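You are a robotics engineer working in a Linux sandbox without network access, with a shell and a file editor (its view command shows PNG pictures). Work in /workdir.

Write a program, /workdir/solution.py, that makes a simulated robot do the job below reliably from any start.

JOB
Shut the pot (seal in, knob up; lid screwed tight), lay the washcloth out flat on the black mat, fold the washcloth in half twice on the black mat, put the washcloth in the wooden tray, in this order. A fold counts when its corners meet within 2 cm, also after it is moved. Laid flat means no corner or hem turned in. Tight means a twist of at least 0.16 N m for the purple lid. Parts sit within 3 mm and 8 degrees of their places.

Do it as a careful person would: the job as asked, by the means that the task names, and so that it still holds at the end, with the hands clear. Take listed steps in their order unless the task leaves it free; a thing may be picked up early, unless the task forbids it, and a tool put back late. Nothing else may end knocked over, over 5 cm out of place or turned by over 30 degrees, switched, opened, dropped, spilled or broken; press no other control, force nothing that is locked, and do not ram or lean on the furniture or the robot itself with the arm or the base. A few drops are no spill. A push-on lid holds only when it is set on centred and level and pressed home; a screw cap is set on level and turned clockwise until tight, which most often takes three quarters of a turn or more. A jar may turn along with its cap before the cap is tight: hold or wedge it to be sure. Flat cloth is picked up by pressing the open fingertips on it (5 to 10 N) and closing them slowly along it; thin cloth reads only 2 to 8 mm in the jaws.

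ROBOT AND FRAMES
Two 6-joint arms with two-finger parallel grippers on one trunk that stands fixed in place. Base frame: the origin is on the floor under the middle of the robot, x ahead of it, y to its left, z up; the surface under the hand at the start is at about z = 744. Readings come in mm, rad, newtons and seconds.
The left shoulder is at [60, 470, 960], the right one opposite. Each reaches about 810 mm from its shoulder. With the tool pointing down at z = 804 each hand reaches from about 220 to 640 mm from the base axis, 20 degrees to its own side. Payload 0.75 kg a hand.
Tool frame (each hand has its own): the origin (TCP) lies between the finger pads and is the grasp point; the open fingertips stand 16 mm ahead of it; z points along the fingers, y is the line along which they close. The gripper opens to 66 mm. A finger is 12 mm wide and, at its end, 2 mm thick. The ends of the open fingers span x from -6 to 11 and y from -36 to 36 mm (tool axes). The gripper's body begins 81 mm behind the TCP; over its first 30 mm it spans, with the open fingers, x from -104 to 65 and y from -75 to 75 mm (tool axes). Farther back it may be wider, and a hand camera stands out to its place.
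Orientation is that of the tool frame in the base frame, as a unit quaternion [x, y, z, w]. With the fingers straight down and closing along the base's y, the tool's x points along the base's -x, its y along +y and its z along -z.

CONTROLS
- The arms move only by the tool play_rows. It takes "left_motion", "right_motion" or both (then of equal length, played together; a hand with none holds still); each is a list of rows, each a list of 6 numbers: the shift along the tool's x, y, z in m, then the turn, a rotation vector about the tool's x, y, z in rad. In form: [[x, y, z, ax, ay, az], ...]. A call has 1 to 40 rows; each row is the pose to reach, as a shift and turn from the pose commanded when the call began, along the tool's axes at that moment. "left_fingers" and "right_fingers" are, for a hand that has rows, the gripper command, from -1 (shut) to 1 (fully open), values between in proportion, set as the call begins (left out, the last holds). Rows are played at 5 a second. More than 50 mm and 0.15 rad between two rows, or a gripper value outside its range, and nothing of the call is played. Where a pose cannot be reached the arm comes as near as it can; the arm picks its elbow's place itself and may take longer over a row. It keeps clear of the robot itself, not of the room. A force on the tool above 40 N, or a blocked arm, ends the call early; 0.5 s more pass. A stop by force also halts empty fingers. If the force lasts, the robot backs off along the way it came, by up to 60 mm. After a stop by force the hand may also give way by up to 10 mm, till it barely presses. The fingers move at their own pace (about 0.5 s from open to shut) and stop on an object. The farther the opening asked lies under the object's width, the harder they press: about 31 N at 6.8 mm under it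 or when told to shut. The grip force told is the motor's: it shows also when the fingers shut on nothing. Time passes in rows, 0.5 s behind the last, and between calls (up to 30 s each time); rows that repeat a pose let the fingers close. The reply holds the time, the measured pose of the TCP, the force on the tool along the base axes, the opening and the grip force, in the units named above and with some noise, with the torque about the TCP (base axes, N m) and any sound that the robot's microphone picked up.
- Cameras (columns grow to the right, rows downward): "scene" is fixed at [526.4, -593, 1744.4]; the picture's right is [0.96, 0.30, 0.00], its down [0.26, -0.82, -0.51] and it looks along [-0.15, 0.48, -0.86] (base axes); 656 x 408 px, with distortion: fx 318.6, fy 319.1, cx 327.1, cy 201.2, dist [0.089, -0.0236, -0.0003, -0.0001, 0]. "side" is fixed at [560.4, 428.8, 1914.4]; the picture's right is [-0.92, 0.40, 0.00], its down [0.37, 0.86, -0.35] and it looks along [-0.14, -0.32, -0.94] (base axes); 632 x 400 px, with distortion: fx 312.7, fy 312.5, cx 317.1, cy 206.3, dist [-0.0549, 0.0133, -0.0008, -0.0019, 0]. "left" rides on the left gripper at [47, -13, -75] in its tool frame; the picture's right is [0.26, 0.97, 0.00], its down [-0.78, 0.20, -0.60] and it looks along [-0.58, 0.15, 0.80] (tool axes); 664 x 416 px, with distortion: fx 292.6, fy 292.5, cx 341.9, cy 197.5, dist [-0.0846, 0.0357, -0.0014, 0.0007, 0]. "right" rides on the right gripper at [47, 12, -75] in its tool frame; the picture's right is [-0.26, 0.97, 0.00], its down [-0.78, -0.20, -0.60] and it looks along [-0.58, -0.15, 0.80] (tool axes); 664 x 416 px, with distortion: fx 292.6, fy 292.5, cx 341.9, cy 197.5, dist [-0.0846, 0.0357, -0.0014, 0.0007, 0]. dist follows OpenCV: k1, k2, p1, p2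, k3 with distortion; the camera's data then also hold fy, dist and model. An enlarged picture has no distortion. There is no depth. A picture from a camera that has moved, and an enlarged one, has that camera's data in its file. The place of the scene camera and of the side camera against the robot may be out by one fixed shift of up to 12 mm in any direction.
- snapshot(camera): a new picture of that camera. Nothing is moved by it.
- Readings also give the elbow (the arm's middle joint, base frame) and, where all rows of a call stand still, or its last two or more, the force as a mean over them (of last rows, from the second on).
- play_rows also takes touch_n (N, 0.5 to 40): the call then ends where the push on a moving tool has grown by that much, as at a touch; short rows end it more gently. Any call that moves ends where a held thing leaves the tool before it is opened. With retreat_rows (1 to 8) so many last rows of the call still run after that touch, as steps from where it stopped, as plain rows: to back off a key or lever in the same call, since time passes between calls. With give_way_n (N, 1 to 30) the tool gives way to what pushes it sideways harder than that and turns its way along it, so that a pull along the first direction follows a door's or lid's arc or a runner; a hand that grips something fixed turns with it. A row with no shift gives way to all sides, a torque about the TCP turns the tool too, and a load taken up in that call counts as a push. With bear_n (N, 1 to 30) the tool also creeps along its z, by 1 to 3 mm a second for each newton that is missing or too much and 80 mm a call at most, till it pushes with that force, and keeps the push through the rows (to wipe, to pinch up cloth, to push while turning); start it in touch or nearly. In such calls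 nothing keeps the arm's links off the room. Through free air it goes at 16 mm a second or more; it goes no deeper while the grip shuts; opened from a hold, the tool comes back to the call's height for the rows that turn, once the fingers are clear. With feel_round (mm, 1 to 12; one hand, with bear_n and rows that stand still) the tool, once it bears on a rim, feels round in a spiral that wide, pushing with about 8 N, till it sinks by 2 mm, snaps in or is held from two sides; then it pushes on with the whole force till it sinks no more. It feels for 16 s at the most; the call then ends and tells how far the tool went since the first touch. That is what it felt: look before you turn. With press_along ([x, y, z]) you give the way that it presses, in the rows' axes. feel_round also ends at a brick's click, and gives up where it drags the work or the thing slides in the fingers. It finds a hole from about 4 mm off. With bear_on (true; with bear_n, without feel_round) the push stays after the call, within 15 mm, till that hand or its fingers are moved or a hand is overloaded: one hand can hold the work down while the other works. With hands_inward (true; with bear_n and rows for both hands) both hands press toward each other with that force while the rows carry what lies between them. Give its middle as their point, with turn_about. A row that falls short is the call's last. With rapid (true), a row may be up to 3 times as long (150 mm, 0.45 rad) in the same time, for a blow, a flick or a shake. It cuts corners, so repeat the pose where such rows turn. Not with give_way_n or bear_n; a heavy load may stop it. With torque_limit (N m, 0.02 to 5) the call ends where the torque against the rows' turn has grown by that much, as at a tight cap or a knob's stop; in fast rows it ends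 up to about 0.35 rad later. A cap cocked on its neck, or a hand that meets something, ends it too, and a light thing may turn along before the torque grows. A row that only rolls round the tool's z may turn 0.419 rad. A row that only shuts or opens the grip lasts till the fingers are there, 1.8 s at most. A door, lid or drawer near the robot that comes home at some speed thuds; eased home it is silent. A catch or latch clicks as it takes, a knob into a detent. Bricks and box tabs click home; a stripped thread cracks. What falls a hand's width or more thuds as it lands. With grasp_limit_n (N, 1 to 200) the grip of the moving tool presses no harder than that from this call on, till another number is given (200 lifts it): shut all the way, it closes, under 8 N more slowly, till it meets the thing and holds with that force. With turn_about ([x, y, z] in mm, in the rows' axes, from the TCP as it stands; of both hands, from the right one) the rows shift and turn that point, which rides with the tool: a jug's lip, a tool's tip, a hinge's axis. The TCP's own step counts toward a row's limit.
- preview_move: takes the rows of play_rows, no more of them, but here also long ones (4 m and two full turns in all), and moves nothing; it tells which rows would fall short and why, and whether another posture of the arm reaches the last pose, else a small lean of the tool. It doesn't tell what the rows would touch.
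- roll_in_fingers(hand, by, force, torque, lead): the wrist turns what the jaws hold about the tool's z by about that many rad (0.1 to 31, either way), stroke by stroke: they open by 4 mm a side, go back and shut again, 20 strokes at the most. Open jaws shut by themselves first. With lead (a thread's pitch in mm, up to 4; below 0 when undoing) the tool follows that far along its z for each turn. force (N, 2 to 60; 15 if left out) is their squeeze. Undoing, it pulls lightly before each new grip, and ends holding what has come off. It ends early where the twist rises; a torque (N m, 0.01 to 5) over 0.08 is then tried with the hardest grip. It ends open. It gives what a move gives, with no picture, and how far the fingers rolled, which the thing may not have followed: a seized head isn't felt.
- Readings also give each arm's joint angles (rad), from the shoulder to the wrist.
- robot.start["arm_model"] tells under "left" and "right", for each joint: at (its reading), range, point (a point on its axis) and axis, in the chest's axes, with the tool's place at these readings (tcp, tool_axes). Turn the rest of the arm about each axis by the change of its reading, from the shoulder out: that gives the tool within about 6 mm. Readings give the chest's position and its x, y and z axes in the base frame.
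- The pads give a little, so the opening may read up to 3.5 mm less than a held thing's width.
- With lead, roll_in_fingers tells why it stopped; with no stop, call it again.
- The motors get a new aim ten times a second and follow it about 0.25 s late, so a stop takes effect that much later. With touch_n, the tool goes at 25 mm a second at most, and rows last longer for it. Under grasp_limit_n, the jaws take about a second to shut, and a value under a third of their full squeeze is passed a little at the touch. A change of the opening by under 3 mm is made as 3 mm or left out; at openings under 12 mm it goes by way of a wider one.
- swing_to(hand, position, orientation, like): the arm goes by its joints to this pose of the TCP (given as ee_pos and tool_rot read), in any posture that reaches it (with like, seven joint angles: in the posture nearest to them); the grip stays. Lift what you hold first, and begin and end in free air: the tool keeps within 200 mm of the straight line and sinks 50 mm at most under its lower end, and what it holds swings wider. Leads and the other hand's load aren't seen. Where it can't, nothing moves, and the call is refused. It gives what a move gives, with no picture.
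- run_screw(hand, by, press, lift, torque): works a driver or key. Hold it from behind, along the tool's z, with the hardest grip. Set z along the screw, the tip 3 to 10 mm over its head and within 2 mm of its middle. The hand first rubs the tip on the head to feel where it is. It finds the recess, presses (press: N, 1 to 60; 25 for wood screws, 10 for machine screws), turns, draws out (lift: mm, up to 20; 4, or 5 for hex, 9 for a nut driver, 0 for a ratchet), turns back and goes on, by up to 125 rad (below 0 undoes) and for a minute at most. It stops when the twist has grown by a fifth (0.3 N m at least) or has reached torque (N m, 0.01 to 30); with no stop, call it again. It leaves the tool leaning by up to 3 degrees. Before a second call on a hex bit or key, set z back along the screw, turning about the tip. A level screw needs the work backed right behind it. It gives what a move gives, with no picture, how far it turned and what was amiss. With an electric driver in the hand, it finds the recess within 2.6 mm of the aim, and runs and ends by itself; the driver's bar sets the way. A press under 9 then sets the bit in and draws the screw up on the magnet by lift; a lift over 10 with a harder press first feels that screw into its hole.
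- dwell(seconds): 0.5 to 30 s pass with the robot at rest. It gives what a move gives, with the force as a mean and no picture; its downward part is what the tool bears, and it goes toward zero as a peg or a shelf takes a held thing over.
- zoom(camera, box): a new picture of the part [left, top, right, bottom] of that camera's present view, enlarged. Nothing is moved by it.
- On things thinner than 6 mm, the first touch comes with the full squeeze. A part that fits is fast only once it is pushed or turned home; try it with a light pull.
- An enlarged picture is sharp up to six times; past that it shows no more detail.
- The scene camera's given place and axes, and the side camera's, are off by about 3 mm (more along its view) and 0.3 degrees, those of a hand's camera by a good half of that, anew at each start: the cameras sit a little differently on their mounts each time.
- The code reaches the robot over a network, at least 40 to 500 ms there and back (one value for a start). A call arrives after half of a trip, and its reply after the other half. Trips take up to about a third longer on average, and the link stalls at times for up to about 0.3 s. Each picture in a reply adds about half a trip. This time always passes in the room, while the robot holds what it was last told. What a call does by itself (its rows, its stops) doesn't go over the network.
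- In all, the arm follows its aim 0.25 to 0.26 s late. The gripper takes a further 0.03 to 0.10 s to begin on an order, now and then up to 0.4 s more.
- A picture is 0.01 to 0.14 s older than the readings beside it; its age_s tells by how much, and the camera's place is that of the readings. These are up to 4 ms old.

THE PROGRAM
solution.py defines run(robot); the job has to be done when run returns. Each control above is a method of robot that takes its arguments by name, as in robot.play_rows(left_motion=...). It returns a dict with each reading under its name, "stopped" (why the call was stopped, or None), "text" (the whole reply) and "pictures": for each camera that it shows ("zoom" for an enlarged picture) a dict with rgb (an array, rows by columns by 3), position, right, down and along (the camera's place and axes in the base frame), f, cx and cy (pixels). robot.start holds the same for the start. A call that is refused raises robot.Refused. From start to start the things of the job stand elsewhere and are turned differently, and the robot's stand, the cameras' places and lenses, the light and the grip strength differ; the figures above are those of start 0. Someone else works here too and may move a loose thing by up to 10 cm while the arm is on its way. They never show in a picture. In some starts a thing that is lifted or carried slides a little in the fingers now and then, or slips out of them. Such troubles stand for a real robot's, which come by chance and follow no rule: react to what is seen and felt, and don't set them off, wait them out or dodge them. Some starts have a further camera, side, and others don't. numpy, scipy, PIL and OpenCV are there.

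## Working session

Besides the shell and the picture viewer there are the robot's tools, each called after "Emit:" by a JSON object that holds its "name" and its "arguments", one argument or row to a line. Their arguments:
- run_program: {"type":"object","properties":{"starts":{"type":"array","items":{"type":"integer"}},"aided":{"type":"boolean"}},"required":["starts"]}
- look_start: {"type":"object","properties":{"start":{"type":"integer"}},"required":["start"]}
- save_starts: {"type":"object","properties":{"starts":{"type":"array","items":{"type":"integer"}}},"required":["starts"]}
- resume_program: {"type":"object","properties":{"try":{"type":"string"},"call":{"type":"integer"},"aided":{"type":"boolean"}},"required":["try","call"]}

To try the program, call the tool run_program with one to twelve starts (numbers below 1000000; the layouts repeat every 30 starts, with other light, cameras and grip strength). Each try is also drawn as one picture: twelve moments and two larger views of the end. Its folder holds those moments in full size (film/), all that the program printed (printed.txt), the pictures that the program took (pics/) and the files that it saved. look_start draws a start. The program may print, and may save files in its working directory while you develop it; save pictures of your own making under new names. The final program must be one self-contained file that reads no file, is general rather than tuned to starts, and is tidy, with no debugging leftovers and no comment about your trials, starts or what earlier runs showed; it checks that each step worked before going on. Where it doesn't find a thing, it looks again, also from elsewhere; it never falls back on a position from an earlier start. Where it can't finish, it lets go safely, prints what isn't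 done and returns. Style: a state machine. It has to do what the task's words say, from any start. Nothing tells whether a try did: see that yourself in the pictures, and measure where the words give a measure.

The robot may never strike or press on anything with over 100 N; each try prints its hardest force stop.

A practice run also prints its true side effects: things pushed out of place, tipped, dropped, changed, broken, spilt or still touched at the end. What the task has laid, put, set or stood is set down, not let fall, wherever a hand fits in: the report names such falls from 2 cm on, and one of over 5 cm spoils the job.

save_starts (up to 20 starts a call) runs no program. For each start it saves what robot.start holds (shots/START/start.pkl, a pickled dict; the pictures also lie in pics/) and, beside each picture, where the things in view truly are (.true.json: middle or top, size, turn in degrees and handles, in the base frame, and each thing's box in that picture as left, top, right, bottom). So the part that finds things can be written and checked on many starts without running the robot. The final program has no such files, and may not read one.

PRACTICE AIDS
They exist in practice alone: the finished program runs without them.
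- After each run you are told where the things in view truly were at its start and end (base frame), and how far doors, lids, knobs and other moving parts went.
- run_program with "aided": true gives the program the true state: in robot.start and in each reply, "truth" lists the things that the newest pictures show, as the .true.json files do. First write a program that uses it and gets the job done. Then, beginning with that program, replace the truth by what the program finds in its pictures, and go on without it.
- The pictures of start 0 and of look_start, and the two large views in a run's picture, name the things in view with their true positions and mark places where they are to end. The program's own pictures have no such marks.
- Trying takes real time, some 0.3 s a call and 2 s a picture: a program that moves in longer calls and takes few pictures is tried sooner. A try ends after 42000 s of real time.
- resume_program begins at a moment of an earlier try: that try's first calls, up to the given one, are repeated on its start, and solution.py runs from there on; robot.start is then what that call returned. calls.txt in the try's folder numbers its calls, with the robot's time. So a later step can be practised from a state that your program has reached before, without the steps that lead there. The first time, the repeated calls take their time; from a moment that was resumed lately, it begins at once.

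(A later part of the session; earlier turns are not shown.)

```bash
cd /workdir && cat exp/m1.py src/90_main.py src/dev.py; cat queue.txt
```

```text
def plan_ridge(hand, spot, depth, opening, z, ways, least_tilt=0.0):
    yaws = [bearing(way * spot.inward) for way in ways]
    landing = hand.level_stance(spot.place + depth * spot.inward, z, yaws, 0.1, least_tilt)
    return None if landing is None else Pinch(landing, opening, spot.inward)
def mid(a, b):
    s = Spot((a.place + b.place) / 2, across(unit(b.place - a.place)))
    def seen_in(view, s=s):
        o = view.outline[view.clear] - s.place; n = o @ s.inward; t = o @ across(s.inward)
        k = (np.abs(t) < 25) & (np.abs(n) < 20)
        r = Spot(s.place + np.median(n[k]) * s.inward, s.inward); r.seen_in = lambda v: seen_in(v, r)
        return r
    s.seen_in = seen_in
    return s
def lay_fold(self, P, end, way, axis):
    hands, left, right = self.hands, self.left, self.right
    span = left.stance[:2] - right.stance[:2]; turned = wrap(axis - bearing(span)); width = length(span) + P.get('wider', 0)
    first = {h: h.stance for h in hands.both}
    def at(back, z, lean=0.0):
        return {h: stance(end - back * way + h.arm.side * width / 2 * heading(axis), z, first[h][3] + turned, first[h][4:] - lean * way) for h in hands.both}
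    run = P.get('run', 195); L = P.get('lean', 0.0)
    hands.carry([hands.raised(hands.both, 60), hands.raised(hands.both, 175), at(run, 175)], 120, rest=4)
    show_hands(self.rig, 'hang', 130); log_cloth(self.rig)
    hands.carry([at(run - 10, 135), at(run - 60, 98, L / 2), at(45, 40, L), at(0, P.get('z', 9), L)], 100, rest=2)
    show_hands(self.rig, 'laid', 170)
    hands.lay_corners({h: way for h in hands.both}, P.get('bz', 8), P.get('far', 20))
def fold1(self, P):
    s, hands, left, right = self.sheet, self.hands, self.left, self.right
    rel(self.rig, 'flat')
    self.take({left: mid(s.far_left, s.near_left), right: mid(s.near_right, s.far_right)}, lambda h, sp: plan_ridge(h, sp, P.get('depth', 12), P.get('w', 36), 1.5, (1,)))
    end = np.array([max(self.mat.centre[0] - 185, 345), 45.0])
    lay_fold(self, P, end, np.array([-1.0, 0]), np.pi / 2)
    self.look(end + [65, 0], [140, 210]); s = self.sheet
    shots(self.rig, 'fold1', s.places)
def fold2(self, P):
    s, hands, left, right = self.sheet, self.hands, self.left, self.right
    def plan(h, sp):
        if h is right: return plan_ridge(h, sp, P.get('sdepth', 10), P.get('sw', 40), 3, (1,), P.get('stilt', 0.5))
        if P['mode'] == 'ridge': return plan_ridge(h, sp, P.get('depth', 6), P.get('w', 40), 2.5, (-1,))
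        return h.plan_scoop(sp, thickness=P['thick'], ways=(1,), depth=P['d'], freedom=0.0)
    spots = {left: mid(s.far_right, s.far_left), right: mid(s.near_left, s.near_right)}
    if P.get('drag'):
        sp = self.take({right: spots[right]}, plan, CLOTH_Z + 2)[right]; rel(self.rig, 'spine'); hem = spots[left]; before = right.stance[:2].copy()
        box = np.array([[s.middle[0] + a * 90, s.middle[1] + b * 160, 750] for a in (-1, 1) for b in (-1, 1)])
        dump('ridge', self.rig.look_at('left', box).rgb)
        hands.carry([hands.raised([right], 4), {right: right.stance + np.r_[-P['drag'] * sp.inward, P.get('lift', 5), 0, 0, 0]}], 40, rest=2); rel(self.rig, 'dragged')
        dump('ridge', self.rig.look_at('left', box).rgb); dump('ridge', self.rig.look_at('scene', box).rgb)
        hem = Spot(hem.place + right.place[:2] - before, hem.inward); pin = plan(left, hem)
        self.rig.move({left.arm: left.exact_pose(pin.stance, pin.nip).shifted([20, 0, 70])}, rest=1)
        hands.pinch({left: pin})
    elif P.get('push'):
        hands.hover({left: plan(left, spots[left])})
        spots[left] = spots[left].seen_in(self.see(['left'], spots[left].place + 20 * spots[left].inward, 80, CLOTH_Z + 2))
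        arm, sp = left.arm, spots[left]
        pin = plan_ridge(left, sp, P.get('pd', 10), P.get('pw', 40), 3, (-1,))
        hands.land({left: pin}); rel(self.rig, 'landed')
        goal = left.exact_pose(pin.stance, pin.nip).shifted(at_height(P['push'] * sp.inward, 0.0))
        self.rig.move({arm: [arm.pushing(goal, -P.get('pf', 4) * UP)]}, speed=30, rest=2, touching=True); log('pushed', arm.pose.p - goal.p, arm.force); rel(self.rig, 'pushed')
        self.rig.move({arm: [goal.shifted(5 * UP), goal.shifted(30 * UP)]}, speed=60); rel(self.rig, 'lifted')
        hands.hover({h: plan(h, spots[h]) for h in spots}); self.see([arm.name], sp.place + 20 * sp.inward, 80, CLOTH_Z + 2); shots(self.rig, 'pushed', [sp.place])
        hands.pinch({h: plan(h, spots[h]) for h in spots})
    else:
        self.take(spots, plan, CLOTH_Z + 2)
    way = heading(P.get('way', -np.pi / 2)); end = np.array([s.middle[0], P.get('endy', -25.0)])
    lay_fold(self, P, end, way, wrap(bearing(way) - np.pi / 2, np.pi))
    self.look(end - 65 * way, 150); s = self.sheet
    shots(self.rig, 'fold2', s.places)
def stow(self, P):
    hand, hands, rig = self.right, self.hands, self.rig
    park(rig, [rig.left]); self.tray = self.find_tray()
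    def plan(h, c):
        landing = h.level_stance(c.place + P.get('depth', 18) * c.inward, 0.5, [bearing(c.inward)], 0.2)
        return None if landing is None else Pinch(landing, P.get('w', 60), c.inward)
    self.take({hand: self.sheet.near_right}, plan, CLOTH_Z + 4); rel(rig, 'shut')
    first = hand.stance
    hands.carry([hands.raised([hand], 30), {hand: first + [20, 20, 110, 0, 0, 0]}, {hand: first + [70, 70, 235, 0, 0, 0]}], 110, rest=2)
    rel(rig, 'hang')
    yaw = wrap(self.tray.yaw, np.pi / 2) + np.pi / 4
    def at(d, z): return {hand: stance(self.tray.centre + d * heading(yaw), z, yaw)}
    hands.carry([at(130, 250), at(128, 205)], 130, rest=3); rel(rig, 'over')
    dump('over', rig.look_at('scene', np.array([[self.tray.centre[0] + a * 150, self.tray.centre[1] + b * 110, z] for a in (-1, 1) for b in (-1, 1) for z in (744, 950)])).rgb)
    hands.carry([at(75, 165), at(-5, 95), at(-68, 35), at(-88, P.get('z', 10))], 90, rest=2); rel(rig, 'laid')
    hands.release([hand]); rel(rig, 'released')
    self.view = self.watch([self.right], self.tray.centre, 190, TRAY_FLOOR_Z + 4); Sheet(self.view)
def stow_open(self, P):
    hand, hands, rig = self.right, self.hands, self.rig
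    park(rig, [rig.left]); self.tray = self.find_tray()
    self.take({hand: self.sheet.far_right}, lambda h, c: h.plan_straddle(c, P.get('depth', 21)), CLOTH_Z + 4); rel(rig, 'shut')
    first = hand.stance
    hands.carry([hands.raised([hand], 30), {hand: first + [-15, 15, 110, 0, 0, 0]}, {hand: first + [-40, 40, 225, 0, 0, 0]}], 110, rest=2)
    yaw = wrap(self.tray.yaw, np.pi / 2) - np.pi / 4
    def at(d, z): return {hand: stance(self.tray.centre + d * heading(yaw), z, yaw)}
    hands.carry([at(-130, 245), at(-125, 200)], 130, rest=3); rel(rig, 'over')
    hands.carry([at(-70, 165), at(10, 95), at(70, 35), at(85, 8)], 90, rest=2); rel(rig, 'laid'); last = hand.stance
    hands.release([hand]); rel(rig, 'released'); shots(rig, 'a', [last[:2]])
    for d in P.get('press', (10, 0)):
        hands.land({hand: Pinch(hand.level_stance(last[:2] + d * heading(yaw), 2 + 5, [yaw], 0.2), 0)}); rel(rig, 'pressed')
        hands.release([hand], 0); rel(rig, 'lifted'); shots(rig, 'a', [last[:2]])
    self.view = self.watch([self.right], self.tray.centre, 190, TRAY_FLOOR_Z + 4); Sheet(self.view)
def stow_edge(self, P):
    hand, hands, rig, s = self.right, self.hands, self.rig, self.sheet
    park(rig, [rig.left]); self.tray = self.find_tray()
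    self.take({hand: mid(s.near_right, s.far_right)}, lambda h, sp: plan_ridge(h, sp, P.get('d', 10), P.get('w', 40), 5, (1,)), CLOTH_Z + 4); rel(rig, 'shut')
    first = hand.stance; yaw = wrap(self.tray.yaw, np.pi / 2); way = heading(yaw - np.pi / 2); c = self.tray.centre - 50 * heading(yaw); Z = P.get('z', 75)
    def at(d, z): return {hand: stance(c + d * way, z, yaw + np.pi / 2)}
    hands.carry([{hand: first + [0, 0, 20, 0, 0, 0]}, {hand: first + [10, -30, Z, 0, 0, 0]}, at(-200, Z)], 100); rel(rig, 'dragged')
    dump('over', rig.look_at('scene', np.array([[c[0] + a * 150, c[1] + 150 + b * 150, z] for a in (-1, 1) for b in (-1, 1) for z in (744, 850)])).rgb)
    hands.carry([at(-50, Z)], 80); rel(rig, 'rim')
    dump('over', rig.look_at('scene', np.array([[c[0] + a * 150, c[1] + 100 + b * 150, z] for a in (-1, 1) for b in (-1, 1) for z in (744, 850)])).rgb)
    hands.carry([at(30, 45), at(72, 14)], 80, rest=2); rel(rig, 'laid')
    hands.release([hand], 30); rel(rig, 'released')
    self.view = self.watch([self.right], self.tray.centre, 190, TRAY_FLOOR_Z + 4); Sheet(self.view)
def experiment(job):
    self = job.cloth
    if 'f1' in PARAMS: fold1(self, PARAMS['f1']); enter_state(job, 'fold_twice')
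    if 'f2' in PARAMS: fold2(self, PARAMS['f2']); enter_state(job, 'stow')
    if 'st' in PARAMS: stow(self, PARAMS['st'])
    if 'so' in PARAMS: stow_open(self, PARAMS['so'])
    if 'se' in PARAMS: stow_edge(self, PARAMS['se'])
class Job:
    """The state machine. Each state does one step, checks it and returns the next state."""

    STEPS = ("shut the pot", "lay the washcloth flat", "fold the washcloth twice", "put the washcloth in the tray")
    # For each state: how often it may be entered, and the state to go on with after trouble in it.
    STATES = {
        "survey": (3, "survey"),
        "look_into_pot": (10, "look_into_pot"),
        "insert_seal": (5, "look_into_pot"),
        "press_seal": (4, "look_into_pot"),
        "set_lid_on": (5, "set_lid_on"),
        "turn_lid": (10, "turn_lid"),
        "find_cloth": (20, "find_cloth"),
        "judge_cloth": (40, "find_cloth"),
        "trail": (16, "find_cloth"),
        "stretch": (12, "find_cloth"),
        "lay": (12, "find_cloth"),
        "iron": (10, "find_cloth"),
        "fold_once": (6, "find_cloth"),
        "fold_twice": (5, "find_cloth"),
        "stow": (4, "find_cloth"),
    }

    def __init__(self, robot):
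        self.rig = Rig(robot)
        self.pot = self.cloth = None
        self.entered = dict.fromkeys(self.STATES, 0)
        self.steps_done = 0
        self.lid_turned = 0.0
        self.mends = 0

    def run(self, state="survey"):
        while state is not None and self.entered[state] < self.STATES[state][0]:
            enter_state(self, state)  # DEV
            self.entered[state] += 1
            try:
                state = getattr(self, state)()
            except Trouble as trouble:
                print(f"{state}: {trouble}")
                note_trouble(self, state, trouble)  # DEV
                self.let_go()
                state = self.STATES[state][1]
        self.let_go()
        park(self.rig)
        left = self.STEPS[self.steps_done:]
        print("Not done: " + "; ".join(left) if left else "Done.")

    def let_go(self):
        """Sets down what the hands hold."""
        try:
            if self.cloth is not None:
                self.cloth.hands.set_down(self.cloth.mat)
            elif self.pot is not None:
                self.pot.put_back()
        except Trouble as trouble:
            print(f"letting go: {trouble}")

    def survey(self):
        rig = self.rig
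        mat = find_mat(rig.first["scene"])
        if mat is None:
            park(rig)
            mat = find_mat(rig.look("scene"))
        if mat is None:
            raise Trouble("the mat was not found")
        note_mat(rig, mat)  # DEV
        if not calibrate_arms(rig, mat):
            raise Trouble("the hands' cameras do not agree on the mat")
        park(rig)
        walls = table_ends([rig.first["scene"], rig.look("scene")], mat) + [5, 22]
        log("walls", walls - mat.centre)  # DEV
        for arm in rig.arms:
            arm.walls = walls
        self.pot = PotWork(rig, mat)
        if PARAMS.get("skip_pot"): return skip_pot(self)  # DEV
        return "look_into_pot"

    def look_into_pot(self):
        empty = self.pot.find_open_pot()
        self.pot.make_room()
        return "insert_seal" if empty else "press_seal"

    def insert_seal(self):
        self.pot.insert_seal()
        return "look_into_pot"

    def press_seal(self):
        self.pot.press_seal()
        return "set_lid_on"

    def set_lid_on(self):
        self.pot.pot = self.pot.hover(POT, self.pot.pot)
        self.pot.set_lid_on()
        return "turn_lid"

    def turn_lid(self):
        turned, resisted = self.pot.turn_lid()
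        self.lid_turned += turned
        if not resisted or self.lid_turned < 1.5 * np.pi:
            return "turn_lid"
        self.steps_done = 1
        self.cloth = ClothWork(self.rig, self.pot.mat, self.pot.hover(CAPPED_POT, self.pot.pot))
        return "find_cloth"

    def find_cloth(self):
        self.steps_done = 1
        self.cloth.look()
        return "judge_cloth"

    def judge_cloth(self):
        """Picks the least that will get the cloth flat; two mends in a row that fail mean starting afresh."""
        cloth = self.cloth
        if cloth.lies_open and not cloth.raised_tips():
            self.steps_done = 2
            return "fold_once"
        self.mends += 1
        if self.mends <= 3 and cloth.lies_open and self.mends % 2:
            return "iron"
        if self.mends <= 3 and cloth.view.area > 0.65 * CLOTH_SIDE ** 2 and cloth.take_hem():
            return "lay"
        return "trail"

    def trail(self):
        self.mends = 0
        self.cloth.pick_up()
        if self.cloth.trail():
            return "stretch"
        self.let_go()
        return "find_cloth"

    def stretch(self):
        self.cloth.stretch()
        self.cloth.take_neighbour()
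        return "lay"

    def lay(self):
        self.cloth.lay()
        return "judge_cloth"

    def iron(self):
        self.cloth.iron()
        return "judge_cloth"

    def fold_once(self):
        self.cloth.fold_once()
        return "fold_twice"

    def fold_twice(self):
        self.cloth.fold_twice()
        self.steps_done = 3
        return "stow"

    def stow(self):
        self.cloth.stow()
        self.cloth.check_stowed()
        self.steps_done = 4
        return None


def run(robot):
    return dev_run(robot)  # DEV
    Job(robot).run()
import pickle, time, io, traceback  # DEV
np.set_printoptions(precision=1, suppress=True, linewidth=220)  # DEV
_DEV = dict(calls=0, t=0.0, truth={}, f=None, quiet=False, t0=time.time())  # DEV
TRUTH = _DEV['truth']  # DEV
def log(*a):  # DEV
    if _DEV['quiet']: print(*a); return  # DEV
    if _DEV['f'] is None: _DEV['f'] = open('log.txt', 'w')  # DEV
    a = [round(float(x), 2) if isinstance(x, (float, np.floating)) else x for x in a]  # DEV
    print('[%d %.0fs]' % (_DEV['calls'], _DEV['t']), *a, file=_DEV['f'], flush=True)  # DEV
def note_reply(control, args, r):  # DEV
    _DEV['reply'] = r; _DEV['calls'] += 1; _DEV['t'] = r.get('time', _DEV['t'])  # DEV
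    for t in r.get('truth') or []: TRUTH[t['name']] = t  # DEV
    if r.get('stopped'): log('   stopped:', r['stopped'])  # DEV
    extra = {k: v for k, v in r.items() if not (k in ('stopped', 'text', 'time', 'truth', 'pictures', 'taken', 'arm_model', 'stops so far') or k.startswith(('left_', 'right_', 'chest')) or 'joints allow' in k or 'of its own' in k)}  # DEV
    if extra: log('   told:', extra)  # DEV
def note_picture(camera, p):  # DEV
    d = {k: v for k, v in vars(p).items() if k not in ('rgb', 'colour', 'hidden')}  # DEV
    d = {k: (v.p, v.R) if isinstance(v, Pose) else v for k, v in d.items()}  # DEV
    p.number = _DEV['calls']  # DEV
    _DEV.setdefault('pics', {})[_DEV['calls']] = dict(d, camera=camera, truth=dict(TRUTH), rgb=cv2.imencode('.png', p.rgb)[1] if _DEV.get('keep') else None, hidden=cv2.imencode('.png', (p.hidden > .5).astype(np.uint8))[1] if _DEV.get('keep') else None)  # DEV
def keep(name, value):  # DEV
    pickle.dump(value, open(name + '.pkl', 'wb'))  # DEV
def dump(name, rgb):  # DEV
    if not _DEV['quiet']: cv2.imwrite('d%03d_%s.jpg' % (_DEV['calls'], name), np.nan_to_num(rgb).astype(np.uint8)[..., ::-1])  # DEV
def finish_dev():  # DEV
    keep('pics', _DEV.get('pics', {})); keep('lags', _DEV.get('lags', [])); log('real seconds', time.time() - _DEV['t0'])  # DEV
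def checkpoint(name, thing):  # DEV
    import copyreg  # DEV
    class P(pickle.Pickler):  # DEV
        def persistent_id(self, o):  # DEV
            if o is _DEV.get('robot'): return 'robot'  # DEV
            if isinstance(o, type) and globals().get(o.__name__) is o and o.__module__ == Pose.__module__: return o.__name__  # DEV
    P(open('ck_%s.pkl' % name, 'wb')).dump((thing, _DEV['calls'], dict(TRUTH))); log('checkpoint', name)  # DEV
def restore(path):  # DEV
    class U(pickle.Unpickler):  # DEV
        def persistent_load(self, i): return _DEV.get('robot') if i == 'robot' else globals()[i]  # DEV
    thing, _DEV['calls'], t = U(open(path, 'rb')).load(); TRUTH.update(t)  # DEV
    return thing  # DEV
def dump_view(v, pictures, seen, z):  # DEV
    plan = v.plan; ims = [np.nan_to_num(plan.draw(p, z, p.rgb.astype(np.float32))) * (0.4 + 0.6 * s[..., None]) for p, s in zip(pictures, seen)]  # DEV
    ims = [np.ascontiguousarray(i.astype(np.uint8)) for i in ims]  # DEV
    if v.found:  # DEV
        for im in ims:  # DEV
            cv2.polylines(im, [plan.cell(v.outline).round().astype(np.int32)], True, (255, 0, 0), 1)  # DEV
            for c in v.corners + v.true_corners:  # DEV
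                q = plan.cell(c.place).astype(int).tolist(); cv2.circle(im, q, 4, (0, 255, 0) if c.score > .45 else (255, 0, 255), 1)  # DEV
                cv2.putText(im, '%.1f' % c.score, (q[0] + 5, q[1]), 0, .35, (255, 255, 255))  # DEV
        x = plan.cell(v.outline); a = np.maximum(x.min(0).astype(int) - 30, 0); b = x.max(0).astype(int) + 30  # DEV
        ims = [i[a[1]:b[1], a[0]:b[0]] for i in ims]  # DEV
        log('view area %.2f' % (v.area / 90000), [(c.place.round().astype(int).tolist(), int(np.degrees(c.angle)), round(float(c.score), 1), c.hems) for c in v.true_corners])  # DEV
    v.image = np.hstack(ims); dump('view', v.image)  # DEV
def dump_round(part, picture, foot):  # DEV
    im = picture.rgb.copy()  # DEV
    for r, h in part.circles:  # DEV
        for q in picture.project(foot + r * part.RING + h * UP)[::2]: cv2.circle(im, tuple(q.round().astype(int).tolist()), 1, (0, 255, 0), -1)  # DEV
    _DEV['round'] = im; dump(part.name.replace(' ', '_'), im)  # DEV
def note_lag(arm, lag, end, path, bad):  # DEV
    e = np.linalg.lstsq(arm.jacobian(arm.reading), arm.reading.twist_to(end), rcond=None)[0]  # DEV
    _DEV.setdefault('lags', []).append(dict(n=_DEV['calls'], arm=arm.name, old=arm.lag, new=lag, e=e, rows=len(path), rest=sum(p is path[-1] for p in path) - 1, bad=bool(bad) or bool(arm.strain.any()), p=arm.reading.p, q=_DEV['reply'].get(arm.name + '_joint angles')))  # DEV
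PARAMS = {}  # DEV
class Halt(Exception): pass  # DEV
def true_corners(rig): return np.array(TRUTH['washcloth']['own_corners']) + rig.off  # DEV
def note_mat(rig, mat): rig.off = np.r_[mat.centre - TRUTH['black mat']['top'][:2], 0] if 'black mat' in TRUTH else np.zeros(3); log('mat', mat.centre, np.degrees(mat.yaw), 'off', rig.off)  # DEV
def corner_error(rig, p):  # DEV
    if 'washcloth' not in TRUTH: return None  # DEV
    d = p - true_corners(rig)[:, :2]; return d[np.argmin(np.linalg.norm(d, axis=1))]  # DEV
def hang_truth(rig, tip):  # DEV
    if 'washcloth' in TRUTH: c = true_corners(rig); return 'true', round(tip[2] - c[:, 2].min()), 'held at', np.sort(np.linalg.norm(c - tip, axis=1)).round()  # DEV
def log_cloth(rig, look=False):  # DEV
    if 'washcloth' not in TRUTH: return  # DEV
    if look: show_hands(rig, 'end', 90)  # DEV
    c = true_corners(rig); t = TRUTH['washcloth']; d = np.linalg.norm(c[:, None] - c, axis=2)  # DEV
    line = ('cloth', (c - [0, 0, MAT_Z]).round(0).astype(int).tolist(), 'open', t['lies_open'], 'top', t['top_z'] - MAT_Z, 'pairs %.0f all %.0f' % (min(max(d[0, 1], d[2, 3]), max(d[0, 3], d[1, 2])), d.max()))  # DEV
    if line != _DEV.get('line'): log(*line)  # DEV
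    _DEV['line'] = line  # DEV
def show_hands(rig, name, half):  # DEV
    if not PARAMS.get('peek'): return  # DEV
    box = np.array([a.pose.tip + [x * half, y * half * .5, z] for a in rig.arms for x in (-1, 1) for y in (-1, 1) for z in (MAT_Z - a.pose.tip[2], 0)])  # DEV
    dump(name, rig.look_at('scene', box).rgb)  # DEV
def peek(rig, arms):  # DEV
    if not PARAMS.get('peek'): return  # DEV
    ims = []  # DEV
    for a in arms:  # DEV
        box = np.array([a.pose.tip + a.pose.R @ [x * 20, y * 32, 0] for x in (-1, 1) for y in (-1, 1)]); ims.append(cv2.resize(rig.look_at(a.name, box).rgb, (332, 208)))  # DEV
    dump('peek', np.hstack(ims)); log_cloth(rig)  # DEV
def rel(rig, what):  # DEV
    if 'washcloth' not in TRUTH or not PARAMS.get('peek'): return  # DEV
    rig.look('scene', [300, 180, 360, 220]); c = true_corners(rig) - [0, 0, MAT_Z]  # DEV
    if not hasattr(rig, 'order') or what == 'flat':  # DEV
        if what != 'flat': return  # DEV
        m = c.mean(0); rig.order = [int(np.argmax((c - m)[:, :2] @ d)) for d in ([1, -1], [-1, -1], [-1, 1], [1, 1])]  # DEV
    c = c[rig.order]; r = lambda v: str(v.round().astype(int).tolist()).replace(' ', ''); d = np.linalg.norm(c[:, None] - c, axis=2)  # DEV
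    if what == 'flat' or d[0, 1] < 80: log('REL', what, *(rig.order if what == 'flat' else ()), 'BR', r(c[0]), 'TR-BR', r(c[1] - c[0]), 'BL', r(c[3]), 'TL-BL', r(c[2] - c[3]), *(('BL-BR', r(c[3] - c[0]), 'ALL %.1f' % d.max(), 'xy %.1f' % np.linalg.norm(c[:, None, :2] - c[:, :2], axis=2).max()) if d.max() < 100 else ()))  # DEV
def shots(rig, name, places, half=45):  # DEV
    if not PARAMS.get('peek'): return  # DEV
    boxes = [np.array([[p[0] + a * half, p[1] + b * half, z] for a in (-1, 1) for b in (-1, 1) for z in (744, 770)]) for p in places]  # DEV
    dump(name, np.hstack([cv2.resize(rig.look_at('scene', box).rgb[:, 120:540], (250, 247)) for box in boxes]))  # DEV
def enter_state(job, state):  # DEV
    log('STATE', state, job.entered[state] + 1)  # DEV
    if state in ('look_into_pot', 'press_seal', 'set_lid_on', 'turn_lid') or (state == 'find_cloth' and not job.entered[state]):  # DEV
        for n in ('body butter pot', 'white seal', 'purple lid'):  # DEV
            if n in TRUTH: t = TRUTH[n]; log('  T', n[-4:], t.get('centre'), 'yaw', t.get('yaw'), 'tilt', t.get('tilt'), t.get('foot_top_z'))  # DEV
    if state in PARAMS.get('halt_at', ()) and _DEV.get('begun') or _DEV['t'] - _DEV['t_first'] > PARAMS.get('halt_time', 1e9): raise Halt(state)  # DEV
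    _DEV['begun'] = True  # DEV
    if PARAMS.get('checkpoints') and state not in ('survey', 'look_into_pot', 'press_seal'):  # DEV
        r = job.rig.call('dwell', seconds=0.5); name = '%03d_%s' % (_DEV['calls'], state); checkpoint(name, (job, state))  # DEV
        open('ck.idx', 'a').write(repr((name, r['time'], list(r['left_ee_pos']) + list(r['right_ee_pos']))) + '\n')  # DEV
def note_trouble(job, state, trouble):  # DEV
    log('TROUBLE', state, trouble)  # DEV
    if PARAMS.get('peek'): dump('trouble', job.rig.look('scene').rgb); log_cloth(job.rig)  # DEV
    if state in PARAMS.get('halt_trouble', ()): raise Halt(state)  # DEV
def skip_pot(job):  # DEV
    job.cloth = ClothWork(job.rig, job.pot.mat, np.array(TRUTH['body butter pot']['centre']) + job.rig.off); return 'find_cloth'  # DEV
def variant():  # DEV
    import glob, os  # DEV
    Q = eval(open('/workdir/queue.txt').read())  # DEV
    n = len(set(os.path.basename(d)[:3] for d in glob.glob('/workdir/runs/*') if os.path.basename(d)[:3] >= Q[0] and os.path.exists(d + '/log.txt') and os.path.realpath(d) != os.path.realpath('.')))  # DEV
    log('VAR', n, Q[1 + n]); return Q[1 + n]  # DEV
def dev_run(robot):  # DEV
    import glob, os  # DEV
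    _DEV['robot'] = robot; _DEV['keep'] = PARAMS.get('keep', True); s = robot.start; _DEV['t_first'] = s.get('time', 0)  # DEV
    try:  # DEV
        if s.get('time', 0) < 1:  # DEV
            note_reply('start', {}, s); _DEV['calls'] = 0; job, state = Job(robot), 'survey'  # DEV
        else:  # DEV
            here = np.r_[s['left_ee_pos'], s['right_ee_pos']]  # DEV
            found = [(abs(t - s['time']) + np.abs(here - p).max(), os.path.dirname(f) + '/ck_%s.pkl' % n) for f in glob.glob('/workdir/runs/*/ck.idx') for n, t, p in map(eval, open(f))]  # DEV
            job, state = restore(min(found)[1]); _DEV['t'] = s['time']; log('resumed', min(found))  # DEV
        if PARAMS.get('queue'): PARAMS.update(variant())  # DEV
        for k, v in PARAMS.items():  # DEV
            if k in globals().get('F', ()): F[k] = v  # DEV
            if '.' in k: setattr(globals()[k.split('.')[0]], k.split('.')[1], v)  # DEV
        if 'experiment' in globals(): return experiment(job)  # DEV
        job.run(PARAMS.get('state', state)); log('END steps', job.steps_done)  # DEV
    except Halt as h: log('HALT', h)  # DEV
    except Exception: log(traceback.format_exc()); print('EXC')  # DEV
    finally: finish_dev()  # DEV
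['080', dict(f2=dict(mode='ridge', drag=25, depth=10, w=56), se=dict(z=45)), dict(se=dict(z=45))]
```

```bash
cd /workdir && sed -n 72,98p src/75_cloth.py; cat src/60_clothview.py src/62_tray.py
```

```text
        return lambda hand, spot: hand.plan_scoop(spot, self.floor(spot), **options)

    def take(self, spots, plan, z=CLOTH_Z):
        """Pinches each hand's spot as plan(hand, spot) tells, after a close look; returns the spots as seen then."""
        spots, empty = dict(spots), list(spots)
        for _ in range(3):
            self.hands.hover({hand: plan(hand, spots[hand]) for hand in empty})
            for hand in empty:
                view = self.see([hand.arm.name], spots[hand].place + 20 * spots[hand].inward, 80, z)
                before = spots[hand].place  # DEV
                spots[hand] = spots[hand].seen_in(view) if view.found else None
                if spots[hand] is None:
                    raise Trouble("from close by the cloth does not look as it did")
                log("  close look", hand.arm.name, before, spots[hand].place - before, "err", corner_error(self.rig, before), corner_error(self.rig, spots[hand].place))  # DEV
            self.hands.pinch({hand: plan(hand, spots[hand]) for hand in empty})
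            empty = [hand for hand in empty if not hand.holds]
            if not empty:
                return spots
            self.hands.release(empty)
        raise Trouble("the fingers closed on nothing")

    def edges(self):
        """Places to pick the cloth up by. Best is a hem beside a corner: it then hangs with one corner lowest."""
        view, choices = self.view, []
        for corner in view.true_corners:
            for way, run in zip((1, -1), corner.hems):
                if run >= 54:
CLOTH_SIDE = 296.0
CLOTH_Z = MAT_Z + 1.5
FIRST_STRIPE, STRIPE_PITCH = 30.0, 60.0


def yellowness(colour):
    return -0.5 * colour[..., 0] + 2 * colour[..., 1]


def cloth_masks(colour, step):
    """Where a plan shows cloth, and where it shows the cloth's white stripes."""
    yellow = cv2.morphologyEx((yellowness(colour) > 0.62).astype(np.uint8), cv2.MORPH_OPEN, disc(2 / step))
    white = (colour[..., 2] > -0.05) & (colour[..., 0] < -0.2) & ~is_wood(colour)
    white &= cv2.dilate(yellow, disc(10 / step)) > 0
    cloth = cv2.morphologyEx(yellow | white, cv2.MORPH_CLOSE, disc(7 / step))
    return cv2.morphologyEx(cloth, cv2.MORPH_OPEN, disc(2 / step)) > 0, (cloth > 0) & (yellow == 0)


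def fit_line(points):
    """A point on the line, its direction from the first point to the last, and the largest miss."""
    middle = points.mean(axis=0)
    direction = np.linalg.svd(points - middle)[2][0]
    direction = direction * np.sign(direction @ (points[-1] - points[0]) + 1e-9)
    return middle, direction, np.abs((points - middle) @ across(direction)).max()


def crossing(a, along_a, b, along_b):
    return a + along_a * ((b - a) @ across(along_b)) / (along_a @ across(along_b) + 1e-9)


class Spot:
    """A place on the cloth's rim, and the way into the cloth from there."""

    def __init__(self, place, inward):
        self.place, self.inward = place, inward


class Edge(Spot):
    """A place on the cloth's outline."""

    def __init__(self, view, index):
        super().__init__(view.along(index, 0), across(unit(view.along(index, 16) - view.along(index, -16))))

    def seen_in(self, view):
        """The same edge in another view; None if it is not there."""
        distances = np.linalg.norm(view.outline - self.place, axis=1)
        edges = (Edge(view, index) for index in np.argsort(distances) if view.clear[index] and distances[index] < 22)
        return next((edge for edge in edges if edge.inward @ self.inward > 0.7), None)


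class Corner:
    """A sharp bend of the cloth's outline.

    Its score tells how much it is like a flat corner of the hem, striped which leg the stripes run along,
    and gap how much of its tip is missing."""

    def __init__(self, view, index, span=np.arange(6, 35, 2)):
        lines = [fit_line(view.along(index, way * span)) for way in (1, -1)]
        self.view, self.index = view, index
        self.legs = np.array([line[1] for line in lines])
        self.angle = np.arccos(np.clip(self.legs[0] @ self.legs[1], -1, 1))
        self.inward = unit(self.legs.sum(axis=0))
        self.place = crossing(*lines[0][:2], *lines[1][:2])
        self.gap = float(np.linalg.norm(view.outline - self.place, axis=1).min())
        if self.gap > 25:
            self.place = view.outline[index]
        self.hems = [view.straight_run(index, way) for way in (1, -1)]
        square = abs(self.angle - np.pi / 2) < 0.35 and max(line[2] for line in lines) < 4
        patterns = [self.pattern(view, *legs) for legs in (self.legs, self.legs[::-1])]
        self.score = max(patterns) if square else 0.0
        self.striped = int(np.argmax(patterns))

    def seen_in(self, view):
        """A true corner near this one in another view; None if there is none."""
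        corners = [corner for corner in view.true_corners
                   if length(corner.place - self.place) < 32 and corner.inward @ self.inward > 0.6]
        return min(corners, key=lambda corner: length(corner.place - self.place), default=None)

    def leg_along(self, way):
        return int(np.argmax(self.legs @ way))

    def beside(self, leg, distance=22.0):
        """The spot on one of its hems, this far from the tip."""
        normal = across(self.legs[leg])
        return Spot(self.place + distance * self.legs[leg], normal * np.sign(normal @ self.inward))

    def pattern(self, view, along, other):
        """The share of a stripe along one hem that is white, less the share of white beside it."""
        def white(offsets):
            places = self.place + np.arange(6, 43, 4)[:, None, None] * along + np.array(offsets)[:, None] * other
            return view.at(view.stripes, places).mean()

        return max(white(stripe + np.array([-2, 0, 2])) - 2 * white(stripe + np.array([-21, -17, -13, 13, 17]))
                   for stripe in FIRST_STRIPE + np.array([-3, 0, 3]))


class SheetCorner(Corner):
    """The corner that lies farthest in a direction, from the hems' course beside it."""

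    def __init__(self, view, direction):
        super().__init__(view, int(np.argmax(view.outline @ direction)), np.arange(16, 71, 2))

    def seen_in(self, view):
        """This corner, shifted to where its hems lie in another view; None if they are not there."""
        offsets, normals, misses = view.outline[view.clear] - self.place, across(self.legs), []
        for leg, normal in zip(self.legs, normals):
            beside = (offsets @ normal)[(np.abs(offsets @ leg - 32) < 16) & (np.abs(offsets @ normal) < 14)]
            if len(beside) < 5:
                return None
            misses.append(np.median(beside))
        shifted = copy(self)
        shifted.place = self.place + np.linalg.lstsq(normals, misses, rcond=0.3)[0]
        return shifted


class ClothView:
    """The cloth as pictures show it from above: what all of them have as cloth at height z."""

    def __init__(self, plan, pictures, z=CLOTH_Z):
        self.plan = plan
        quiet, _DEV['nodump'] = _DEV.get('nodump'), True  # DEV
        self.parts = [ClothView(plan, [picture], z) for picture in pictures] if len(pictures) > 1 else []
        _DEV['nodump'] = quiet  # DEV
        seen = np.array([plan.draw(picture, z, picture.hidden) < 0.5 for picture in pictures])
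        masks, stripes = np.swapaxes([cloth_masks(plan.draw(picture, z), plan.step) for picture in pictures], 0, 1)
        self.stripes = ((stripes & seen).sum(axis=0) / np.maximum(seen.sum(axis=0), 1)).astype(np.float32)
        self.unseen = cv2.dilate((~seen.any(axis=0)).astype(np.float32), disc(4 / plan.step))
        mask = (masks & seen).any(axis=0) & (masks | ~seen).all(axis=0)
        contours = cv2.findContours(mask.astype(np.uint8), cv2.RETR_EXTERNAL, cv2.CHAIN_APPROX_NONE)[0]
        contour = max(contours, key=cv2.contourArea, default=None)
        self.area = 0.0 if contour is None else cv2.contourArea(contour) * plan.step ** 2
        self.found = self.area > 1200
        self.corners = []
        if self.found:
            self.mask = cv2.drawContours(np.zeros(plan.shape, np.uint8), [contour], -1, 1, -1) > 0
            self.middle = plan.xy[self.mask].mean(axis=0)
            self.trace(plan.place(contour[:, 0]))
            self.corners = [Corner(self, index) for index in self.bends()]
        if not quiet: dump_view(self, pictures, seen, z)  # DEV

    def trace(self, points):
        """The outline, a point every 2 mm, anticlockwise."""
        if (across(points - self.middle) * (np.roll(points, -1, axis=0) - points)).sum() < 0:
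            points = points[::-1]
        points = np.mean([np.roll(points, k, axis=0) for k in range(-1, 2)], axis=0)
        run = np.r_[0, np.cumsum(np.linalg.norm(np.diff(points, axis=0, append=points[:1]), axis=1))]
        marks = np.arange(0, run[-1], 2.0)
        self.outline = np.column_stack([np.interp(marks, run[:-1], c, period=run[-1]) for c in points.T])
        self.clear = self.at(self.unseen, self.outline[None])[0] < 0.5

    def at(self, image, places):
        cells = self.plan.cell(places).astype(np.float32)
        return cv2.remap(image, cells[..., 0], cells[..., 1], cv2.INTER_LINEAR, borderMode=cv2.BORDER_REPLICATE)

    def along(self, index, distance):
        return self.outline[(index + np.round(np.asarray(distance) / 2).astype(int)) % len(self.outline)]

    def bends(self):
        """Where the outline is in clear view and turns outwards most sharply."""
        ahead = unit(np.roll(self.outline, -10, axis=0) - self.outline)
        behind = unit(self.outline - np.roll(self.outline, 10, axis=0))
        bend = np.arctan2((across(behind) * ahead).sum(axis=1), (behind * ahead).sum(axis=1))
        near = range(-10, 11)
        sharpest = bend >= np.max([np.roll(bend, k) for k in near], axis=0)
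        return np.flatnonzero(sharpest & (bend > 0.8) & np.all([np.roll(self.clear, k) for k in near], axis=0))

    def straight_run(self, index, way):
        """How far the outline runs on from a corner without a kink."""
        for distance in range(24, int(CLOTH_SIDE), 6):
            first, last = (self.along(index, way * np.array([start, start + 16])) for start in (8, distance))
            if (unit(first[1] - first[0]) @ unit(last[1] - last[0]) < 0.9
                    or not self.clear[(index + way * (distance + 16) // 2) % len(self.clear)]):
                break
        return distance + 6

    @property
    def true_corners(self):
        """The corners of the hem that show in this view or in one of its pictures, the clearest first."""
        found = []
        for corner in sorted(chain(self.corners, *(part.corners for part in self.parts)), key=lambda c: -c.score):
            if corner.score > 0.45 and all(length(corner.place - other.place) > 20 for other in found):
                found.append(corner)
        return found


class Sheet:
    """The outline taken as a four-sided sheet: its corners anticlockwise from the far left, its sides and its fill."""

    def __init__(self, view):
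        angle = wrap(np.radians(cv2.minAreaRect(view.outline.astype(np.float32))[2]), np.pi / 2)
        self.corners = [SheetCorner(view, heading(angle + (2 * k + 1) * np.pi / 4)) for k in range(4)]
        self.far_left, self.near_left, self.near_right, self.far_right = self.corners
        self.places = np.array([corner.place for corner in self.corners])
        self.middle, self.turn = self.places.mean(axis=0), angle
        self.sides = np.linalg.norm(self.places - np.roll(self.places, -1, axis=0), axis=1)
        self.fill = view.area / max(cv2.contourArea(self.places.astype(np.float32)), 1.0)
        self.gaps = np.array([corner.gap for corner in self.corners])
        self.shown = view.clear.mean()
        log("sheet", self.middle, "sides", self.sides, "fill %.3f" % self.fill, "gaps", self.gaps, "shown", self.shown, "turn", np.degrees(angle), "scores", [round(float(c.score), 1) for c in self.corners])  # DEV

    def measures(self, depth, width, under, over, gap):
        """Whether it is a full rectangle of this depth and width, give or take."""
        misses = self.sides - [depth, width, depth, width]
        return bool(misses.min() > -under and misses.max() < over and abs(self.fill - 1) < 0.05
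                    and self.gaps.max() < gap and self.shown > 0.85)


def hanging_length(picture, tip):
    """How far the cloth hangs down from tip; 0 if it does not."""
    step = 2.0
    sideways = at_height(across(unit((tip - picture.pose.p)[:2])), 0.0)
    drops, offsets = np.arange(0, tip[2] - MAT_Z, step), np.arange(-200, 201, step)
    pixels = picture.project(tip - drops[:, None, None] * UP + offsets[:, None] * sideways)
    cloth = cloth_masks(picture.sample(pixels), step)[0]
    labels = cv2.connectedComponents(cloth.astype(np.uint8))[1]
    below = labels[(drops > 20) & (drops < 120)][:, np.abs(offsets) < 50]
    dump('hang', picture.sample(pixels, picture.rgb.astype(np.float32)) * (0.6 + 0.4 * cloth[..., None]))  # DEV
    if (below > 0).mean() < 0.15:
        return 0.0
    return float(drops[(labels == np.bincount(below[below > 0]).argmax()).any(axis=1)].max())


TRAY_HALF = np.array([168.0, 108.0])
TRAY_WALL = 11.0
TRAY_FLOOR_Z, TRAY_RIM_Z = TABLE_Z + 6, TABLE_Z + 28


def is_wood(colour):
    return (colour[..., 0] < -0.5) & (np.abs(colour[..., 1] + 0.06) < 0.085)


def find_tray(pictures, mat):
    """The tray is the rectangle of wood that has table or mat all round; None if it does not show."""
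    plan, z = Plan(mat.place([30, -330]), 330, 4), TRAY_RIM_Z - 8
    seen = np.array([plan.draw(picture, z, picture.hidden) < 0.5 for picture in pictures])
    colour = np.array([plan.draw(picture, z) for picture in pictures])
    wood, bare, seen = ((mask & seen).any(axis=0).astype(np.float32)
                        for mask in (is_wood(colour), is_table(colour) | is_mat(colour), seen))

    def share(image, mask):
        total, shown = (cv2.filter2D(i, -1, mask / np.float32(mask.sum()), borderType=cv2.BORDER_CONSTANT)
                        for i in (image, seen))
        return total / np.maximum(shown, 0.3)

    offsets = Plan([0, 0], 240, plan.step).xy
    best, best_score = None, 0.7
    for yaw in np.radians(np.arange(-90, 90, 3.0)):
        outside = (np.abs(Rectangle([0, 0], yaw).local(offsets)) - TRAY_HALF - TRAY_WALL).max(axis=2)
        score = share(wood - 2 * bare, outside < 0) + 0.5 * share(bare - wood, (outside > 0) & (outside < 20))
        if score.max() > best_score:
            best, best_score = Rectangle(plan.xy.reshape(-1, 2)[score.argmax()], yaw), score.max()
    log("tray", best and best.centre, best and np.degrees(best.yaw), best_score)  # DEV
    return best
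```

```bash
cd /workdir && cat mk build lg; ls runs | tail -20; ./lg 076 | grep -E 'VAR|REL|shut' | cut -c1-200; ./lg 077 | grep -E 'VAR|REL|shut' | cut -c1-200; ./lg 080 | grep -E 'VAR|REL|shut' | cut -c1-200
```

```text
#!/bin/bash
# dev build: mk 'key=value, ...' [extra files]
cd /workdir; P="$1"; shift
(cat src/10_geometry.py src/dev.py src/[2-9]*.py "$@"; echo "PARAMS.update(dict($P))  # DEV") > solution.py; python3 -m py_compile solution.py
#!/bin/bash
# final build
cd /workdir; cat src/[1-9]*.py | grep -v '# DEV$' > solution.py; python3 -m py_compile solution.py; wc -l solution.py
#!/bin/bash
# lg RUNDIR... : short log ; X=extra pattern to drop, G=pattern to keep
cd /workdir; for r in "$@"; do for d in runs/$r*/; do echo "== $d"; grep -v "view area\|variant\|checkp\|calibrate\|told: {'stopped\|  T \|${X:-zzzz}" $d/log.txt -h | grep "${G:-.}" | cut -c1-${W:-190} | awk '{k=$0; sub(/^\[[^]]*\] /,"",k); if(k!=p)print; p=k}'; done; done
061_start12
062_start12
063_start12
064_start12
065_start12
066_start12
067_start12
068_start12
069_start12
070_start12
071_start12
072_start12
073_start12
074_start12
075_start12
076_start12
077_start12
078_start12
079_start12
080_start12
[156 264s] VAR 0 {'f2': {'mode': 'ridge', 'push': 31, 'depth': 6}, 'st': {}}
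[161 272s] REL landed BR [479,-103,9] TR-BR [-1,4,-2] BL [482,188,1] TL-BL [-2,3,0]
[163 274s] REL pushed BR [480,-93,6] TR-BR [-2,-5,2] BL [481,185,3] TL-BL [-1,6,-2]
[165 276s] REL lifted BR [479,-92,6] TR-BR [-1,-6,2] BL [481,185,3] TL-BL [-1,6,-2]
[171 291s]   shut left 2.4 moved [-0.3 -0.4  0. ] roll -11.24 [ 0.3 -0.3  8.7]
[171 291s]   shut right 4.8 moved [-0.2 -1.1 -0.7] roll 27.33 [-0.2  1.5 12. ]
[178 301s] REL held BR [476,101,1] TR-BR [12,-3,0] BL [470,104,6] TL-BL [18,-2,-2] BL-BR [-6,3,5] ALL 19.6 xy 19.0
[180 303s] REL opened BR [476,101,1] TR-BR [12,-3,0] BL [470,104,6] TL-BL [18,-1,-2] BL-BR [-6,3,5] ALL 19.6 xy 19.0
[182 306s] REL brushed BR [476,101,1] TR-BR [12,-3,0] BL [471,102,6] TL-BL [17,0,-2] BL-BR [-5,1,5] ALL 18.2 xy 17.5
[200 329s]   shut right 7.9 moved [-4.   1.5  0.3] roll -0.68 [-1.8 -1.6 11.2]
[202 329s] REL shut BR [476,101,1] TR-BR [8,-5,0] BL [467,101,6] TL-BL [17,0,-1] BL-BR [-9,0,5] ALL 18.4 xy 17.7
[204 334s] REL hang BR [461,86,66] TR-BR [-13,10,1] BL [447,102,89] TL-BL [-6,3,-23] BL-BR [-14,16,23] ALL 31.3 xy 27.6
[206 339s] REL over BR [698,-243,37] TR-BR [-13,16,0] BL [696,-224,56] TL-BL [-6,2,-21] BL-BR [-2,19,19] ALL 26.9 xy 22.5
[209 344s] REL laid BR [645,-300,3] TR-BR [-29,24,0] BL [613,-279,6] TL-BL [12,5,-1] BL-BR [-32,21,3] ALL 38.4 xy 38.3
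[212 347s] REL released BR [646,-299,3] TR-BR [-29,24,0] BL [613,-277,6] TL-BL [12,5,-1] BL-BR [-33,22,3] ALL 39.8 xy 39.7
[156 264s] VAR 1 {'f2': {'mode': 'ridge', 'push': 26, 'depth': 4}, 'st': {'depth': 13, 'w': 50}}
[161 272s] REL landed BR [479,-103,9] TR-BR [-1,4,-2] BL [482,188,1] TL-BL [-2,3,0]
[163 274s] REL pushed BR [479,-94,7] TR-BR [-1,-4,1] BL [481,185,4] TL-BL [-1,6,-3]
[165 276s] REL lifted BR [479,-95,7] TR-BR [-1,-3,1] BL [480,185,3] TL-BL [0,6,-2]
[171 290s]   shut left 3.6 moved [-0.9  0.1  0.1] roll -10.87 [-0.6  0.8  9. ]
[171 290s]   shut right 4.1 moved [-1.  -0.9 -0.8] roll 27.46 [-1.5 -2.4 11.6]
[178 300s] REL held BR [487,90,1] TR-BR [5,5,0] BL [477,101,5] TL-BL [14,1,-2] BL-BR [-10,11,4] ALL 16.6 xy 16.2
[180 303s] REL opened BR [487,90,1] TR-BR [5,5,0] BL [477,101,4] TL-BL [14,1,-1] BL-BR [-10,11,3] ALL 16.4 xy 16.2
[182 306s] REL brushed BR [487,90,1] TR-BR [6,5,0] BL [480,95,6] TL-BL [13,2,-2] BL-BR [-7,5,5] ALL 13.9 xy 13.2
[200 333s]   shut right 3.1 moved [-4.2  2.1  0.3] roll -0.36 [-1.1 -0.7 11.1]
[202 333s] REL shut BR [487,89,1] TR-BR [3,2,0] BL [478,88,7] TL-BL [11,5,-2] BL-BR [-9,-1,6] ALL 13.7 xy 12.4
[204 338s] REL hang BR [455,58,70] TR-BR [-2,17,5] BL [460,85,118] TL-BL [4,0,-22] BL-BR [5,27,48] ALL 55.3 xy 28.5
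[206 344s] REL over BR [706,-274,51] TR-BR [2,17,3] BL [694,-221,94] TL-BL [3,2,-21] BL-BR [-12,53,43] ALL 69.3 xy 55.7
[209 349s] REL laid BR [656,-322,17] TR-BR [-11,7,-5] BL [619,-298,15] TL-BL [3,7,-12] BL-BR [-37,24,-2] ALL 48.1 xy 46.0
[212 352s] REL released BR [656,-317,7] TR-BR [-15,7,-3] BL [616,-291,15] TL-BL [4,1,-12] BL-BR [-40,26,8] ALL 48.4 xy 47.7
[156 264s] VAR 0 {'f2': {'mode': 'ridge', 'drag': 25, 'depth': 10, 'w': 56}, 'se': {'z': 45}}
[161 274s]   shut right 2.4 moved [-2.8  0.7 -0.4] roll 27.47 [-1.1 -3.  11.7]
[163 274s] REL spine BR [465,-94,6] TR-BR [4,-4,3] BL [471,180,3] TL-BL [3,12,-2]
[166 278s] REL dragged BR [459,-82,7] TR-BR [5,-6,2] BL [463,167,3] TL-BL [5,14,-2]
[172 292s]   shut left 4.3 moved [-1.1 -2.7  0.6] roll -2.95 [ 2.8 -3.9 11.1]
[178 301s] REL held BR [507,56,1] TR-BR [-2,18,0] BL [502,67,6] TL-BL [-16,48,-5] BL-BR [-5,11,5] ALL 62.6 xy 62.6
[180 304s] REL opened BR [507,56,1] TR-BR [-2,18,0] BL [502,67,6] TL-BL [-16,48,-5] BL-BR [-5,11,5] ALL 62.6 xy 62.6
[182 307s] REL brushed BR [507,56,1] TR-BR [-2,17,0] BL [504,62,6] TL-BL [-20,51,-5] BL-BR [-3,6,5] ALL 61.5 xy 61.5
[200 330s]   shut right 2.2 moved [ 1.4 -3.7 -1. ] roll -0.62 [-1.7 -2.4 11.2]
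[202 330s] REL shut BR [505,50,1] TR-BR [-1,17,0] BL [502,40,3] TL-BL [-17,67,-1] BL-BR [-3,-10,2] ALL 69.1 xy 69.1
[204 334s] REL dragged BR [546,-61,1] TR-BR [-10,15,0] BL [548,-71,1] TL-BL [-50,53,1] BL-BR [2,-10,0] ALL 72.9 xy 72.9
[207 338s] REL rim BR [585,-218,-3] TR-BR [-5,20,4] BL [585,-232,16] TL-BL [-36,68,-15] BL-BR [0,-14,19] ALL 78.4 xy 76.9
[210 342s] REL laid BR [605,-330,3] TR-BR [-4,15,0] BL [606,-354,7] TL-BL [-36,76,-4] BL-BR [1,-24,4] ALL 84.2 xy 84.1
[213 345s] REL released BR [605,-330,3] TR-BR [-4,16,0] BL [606,-354,7] TL-BL [-36,76,-4] BL-BR [1,-24,4] ALL 84.2 xy 84.1
```

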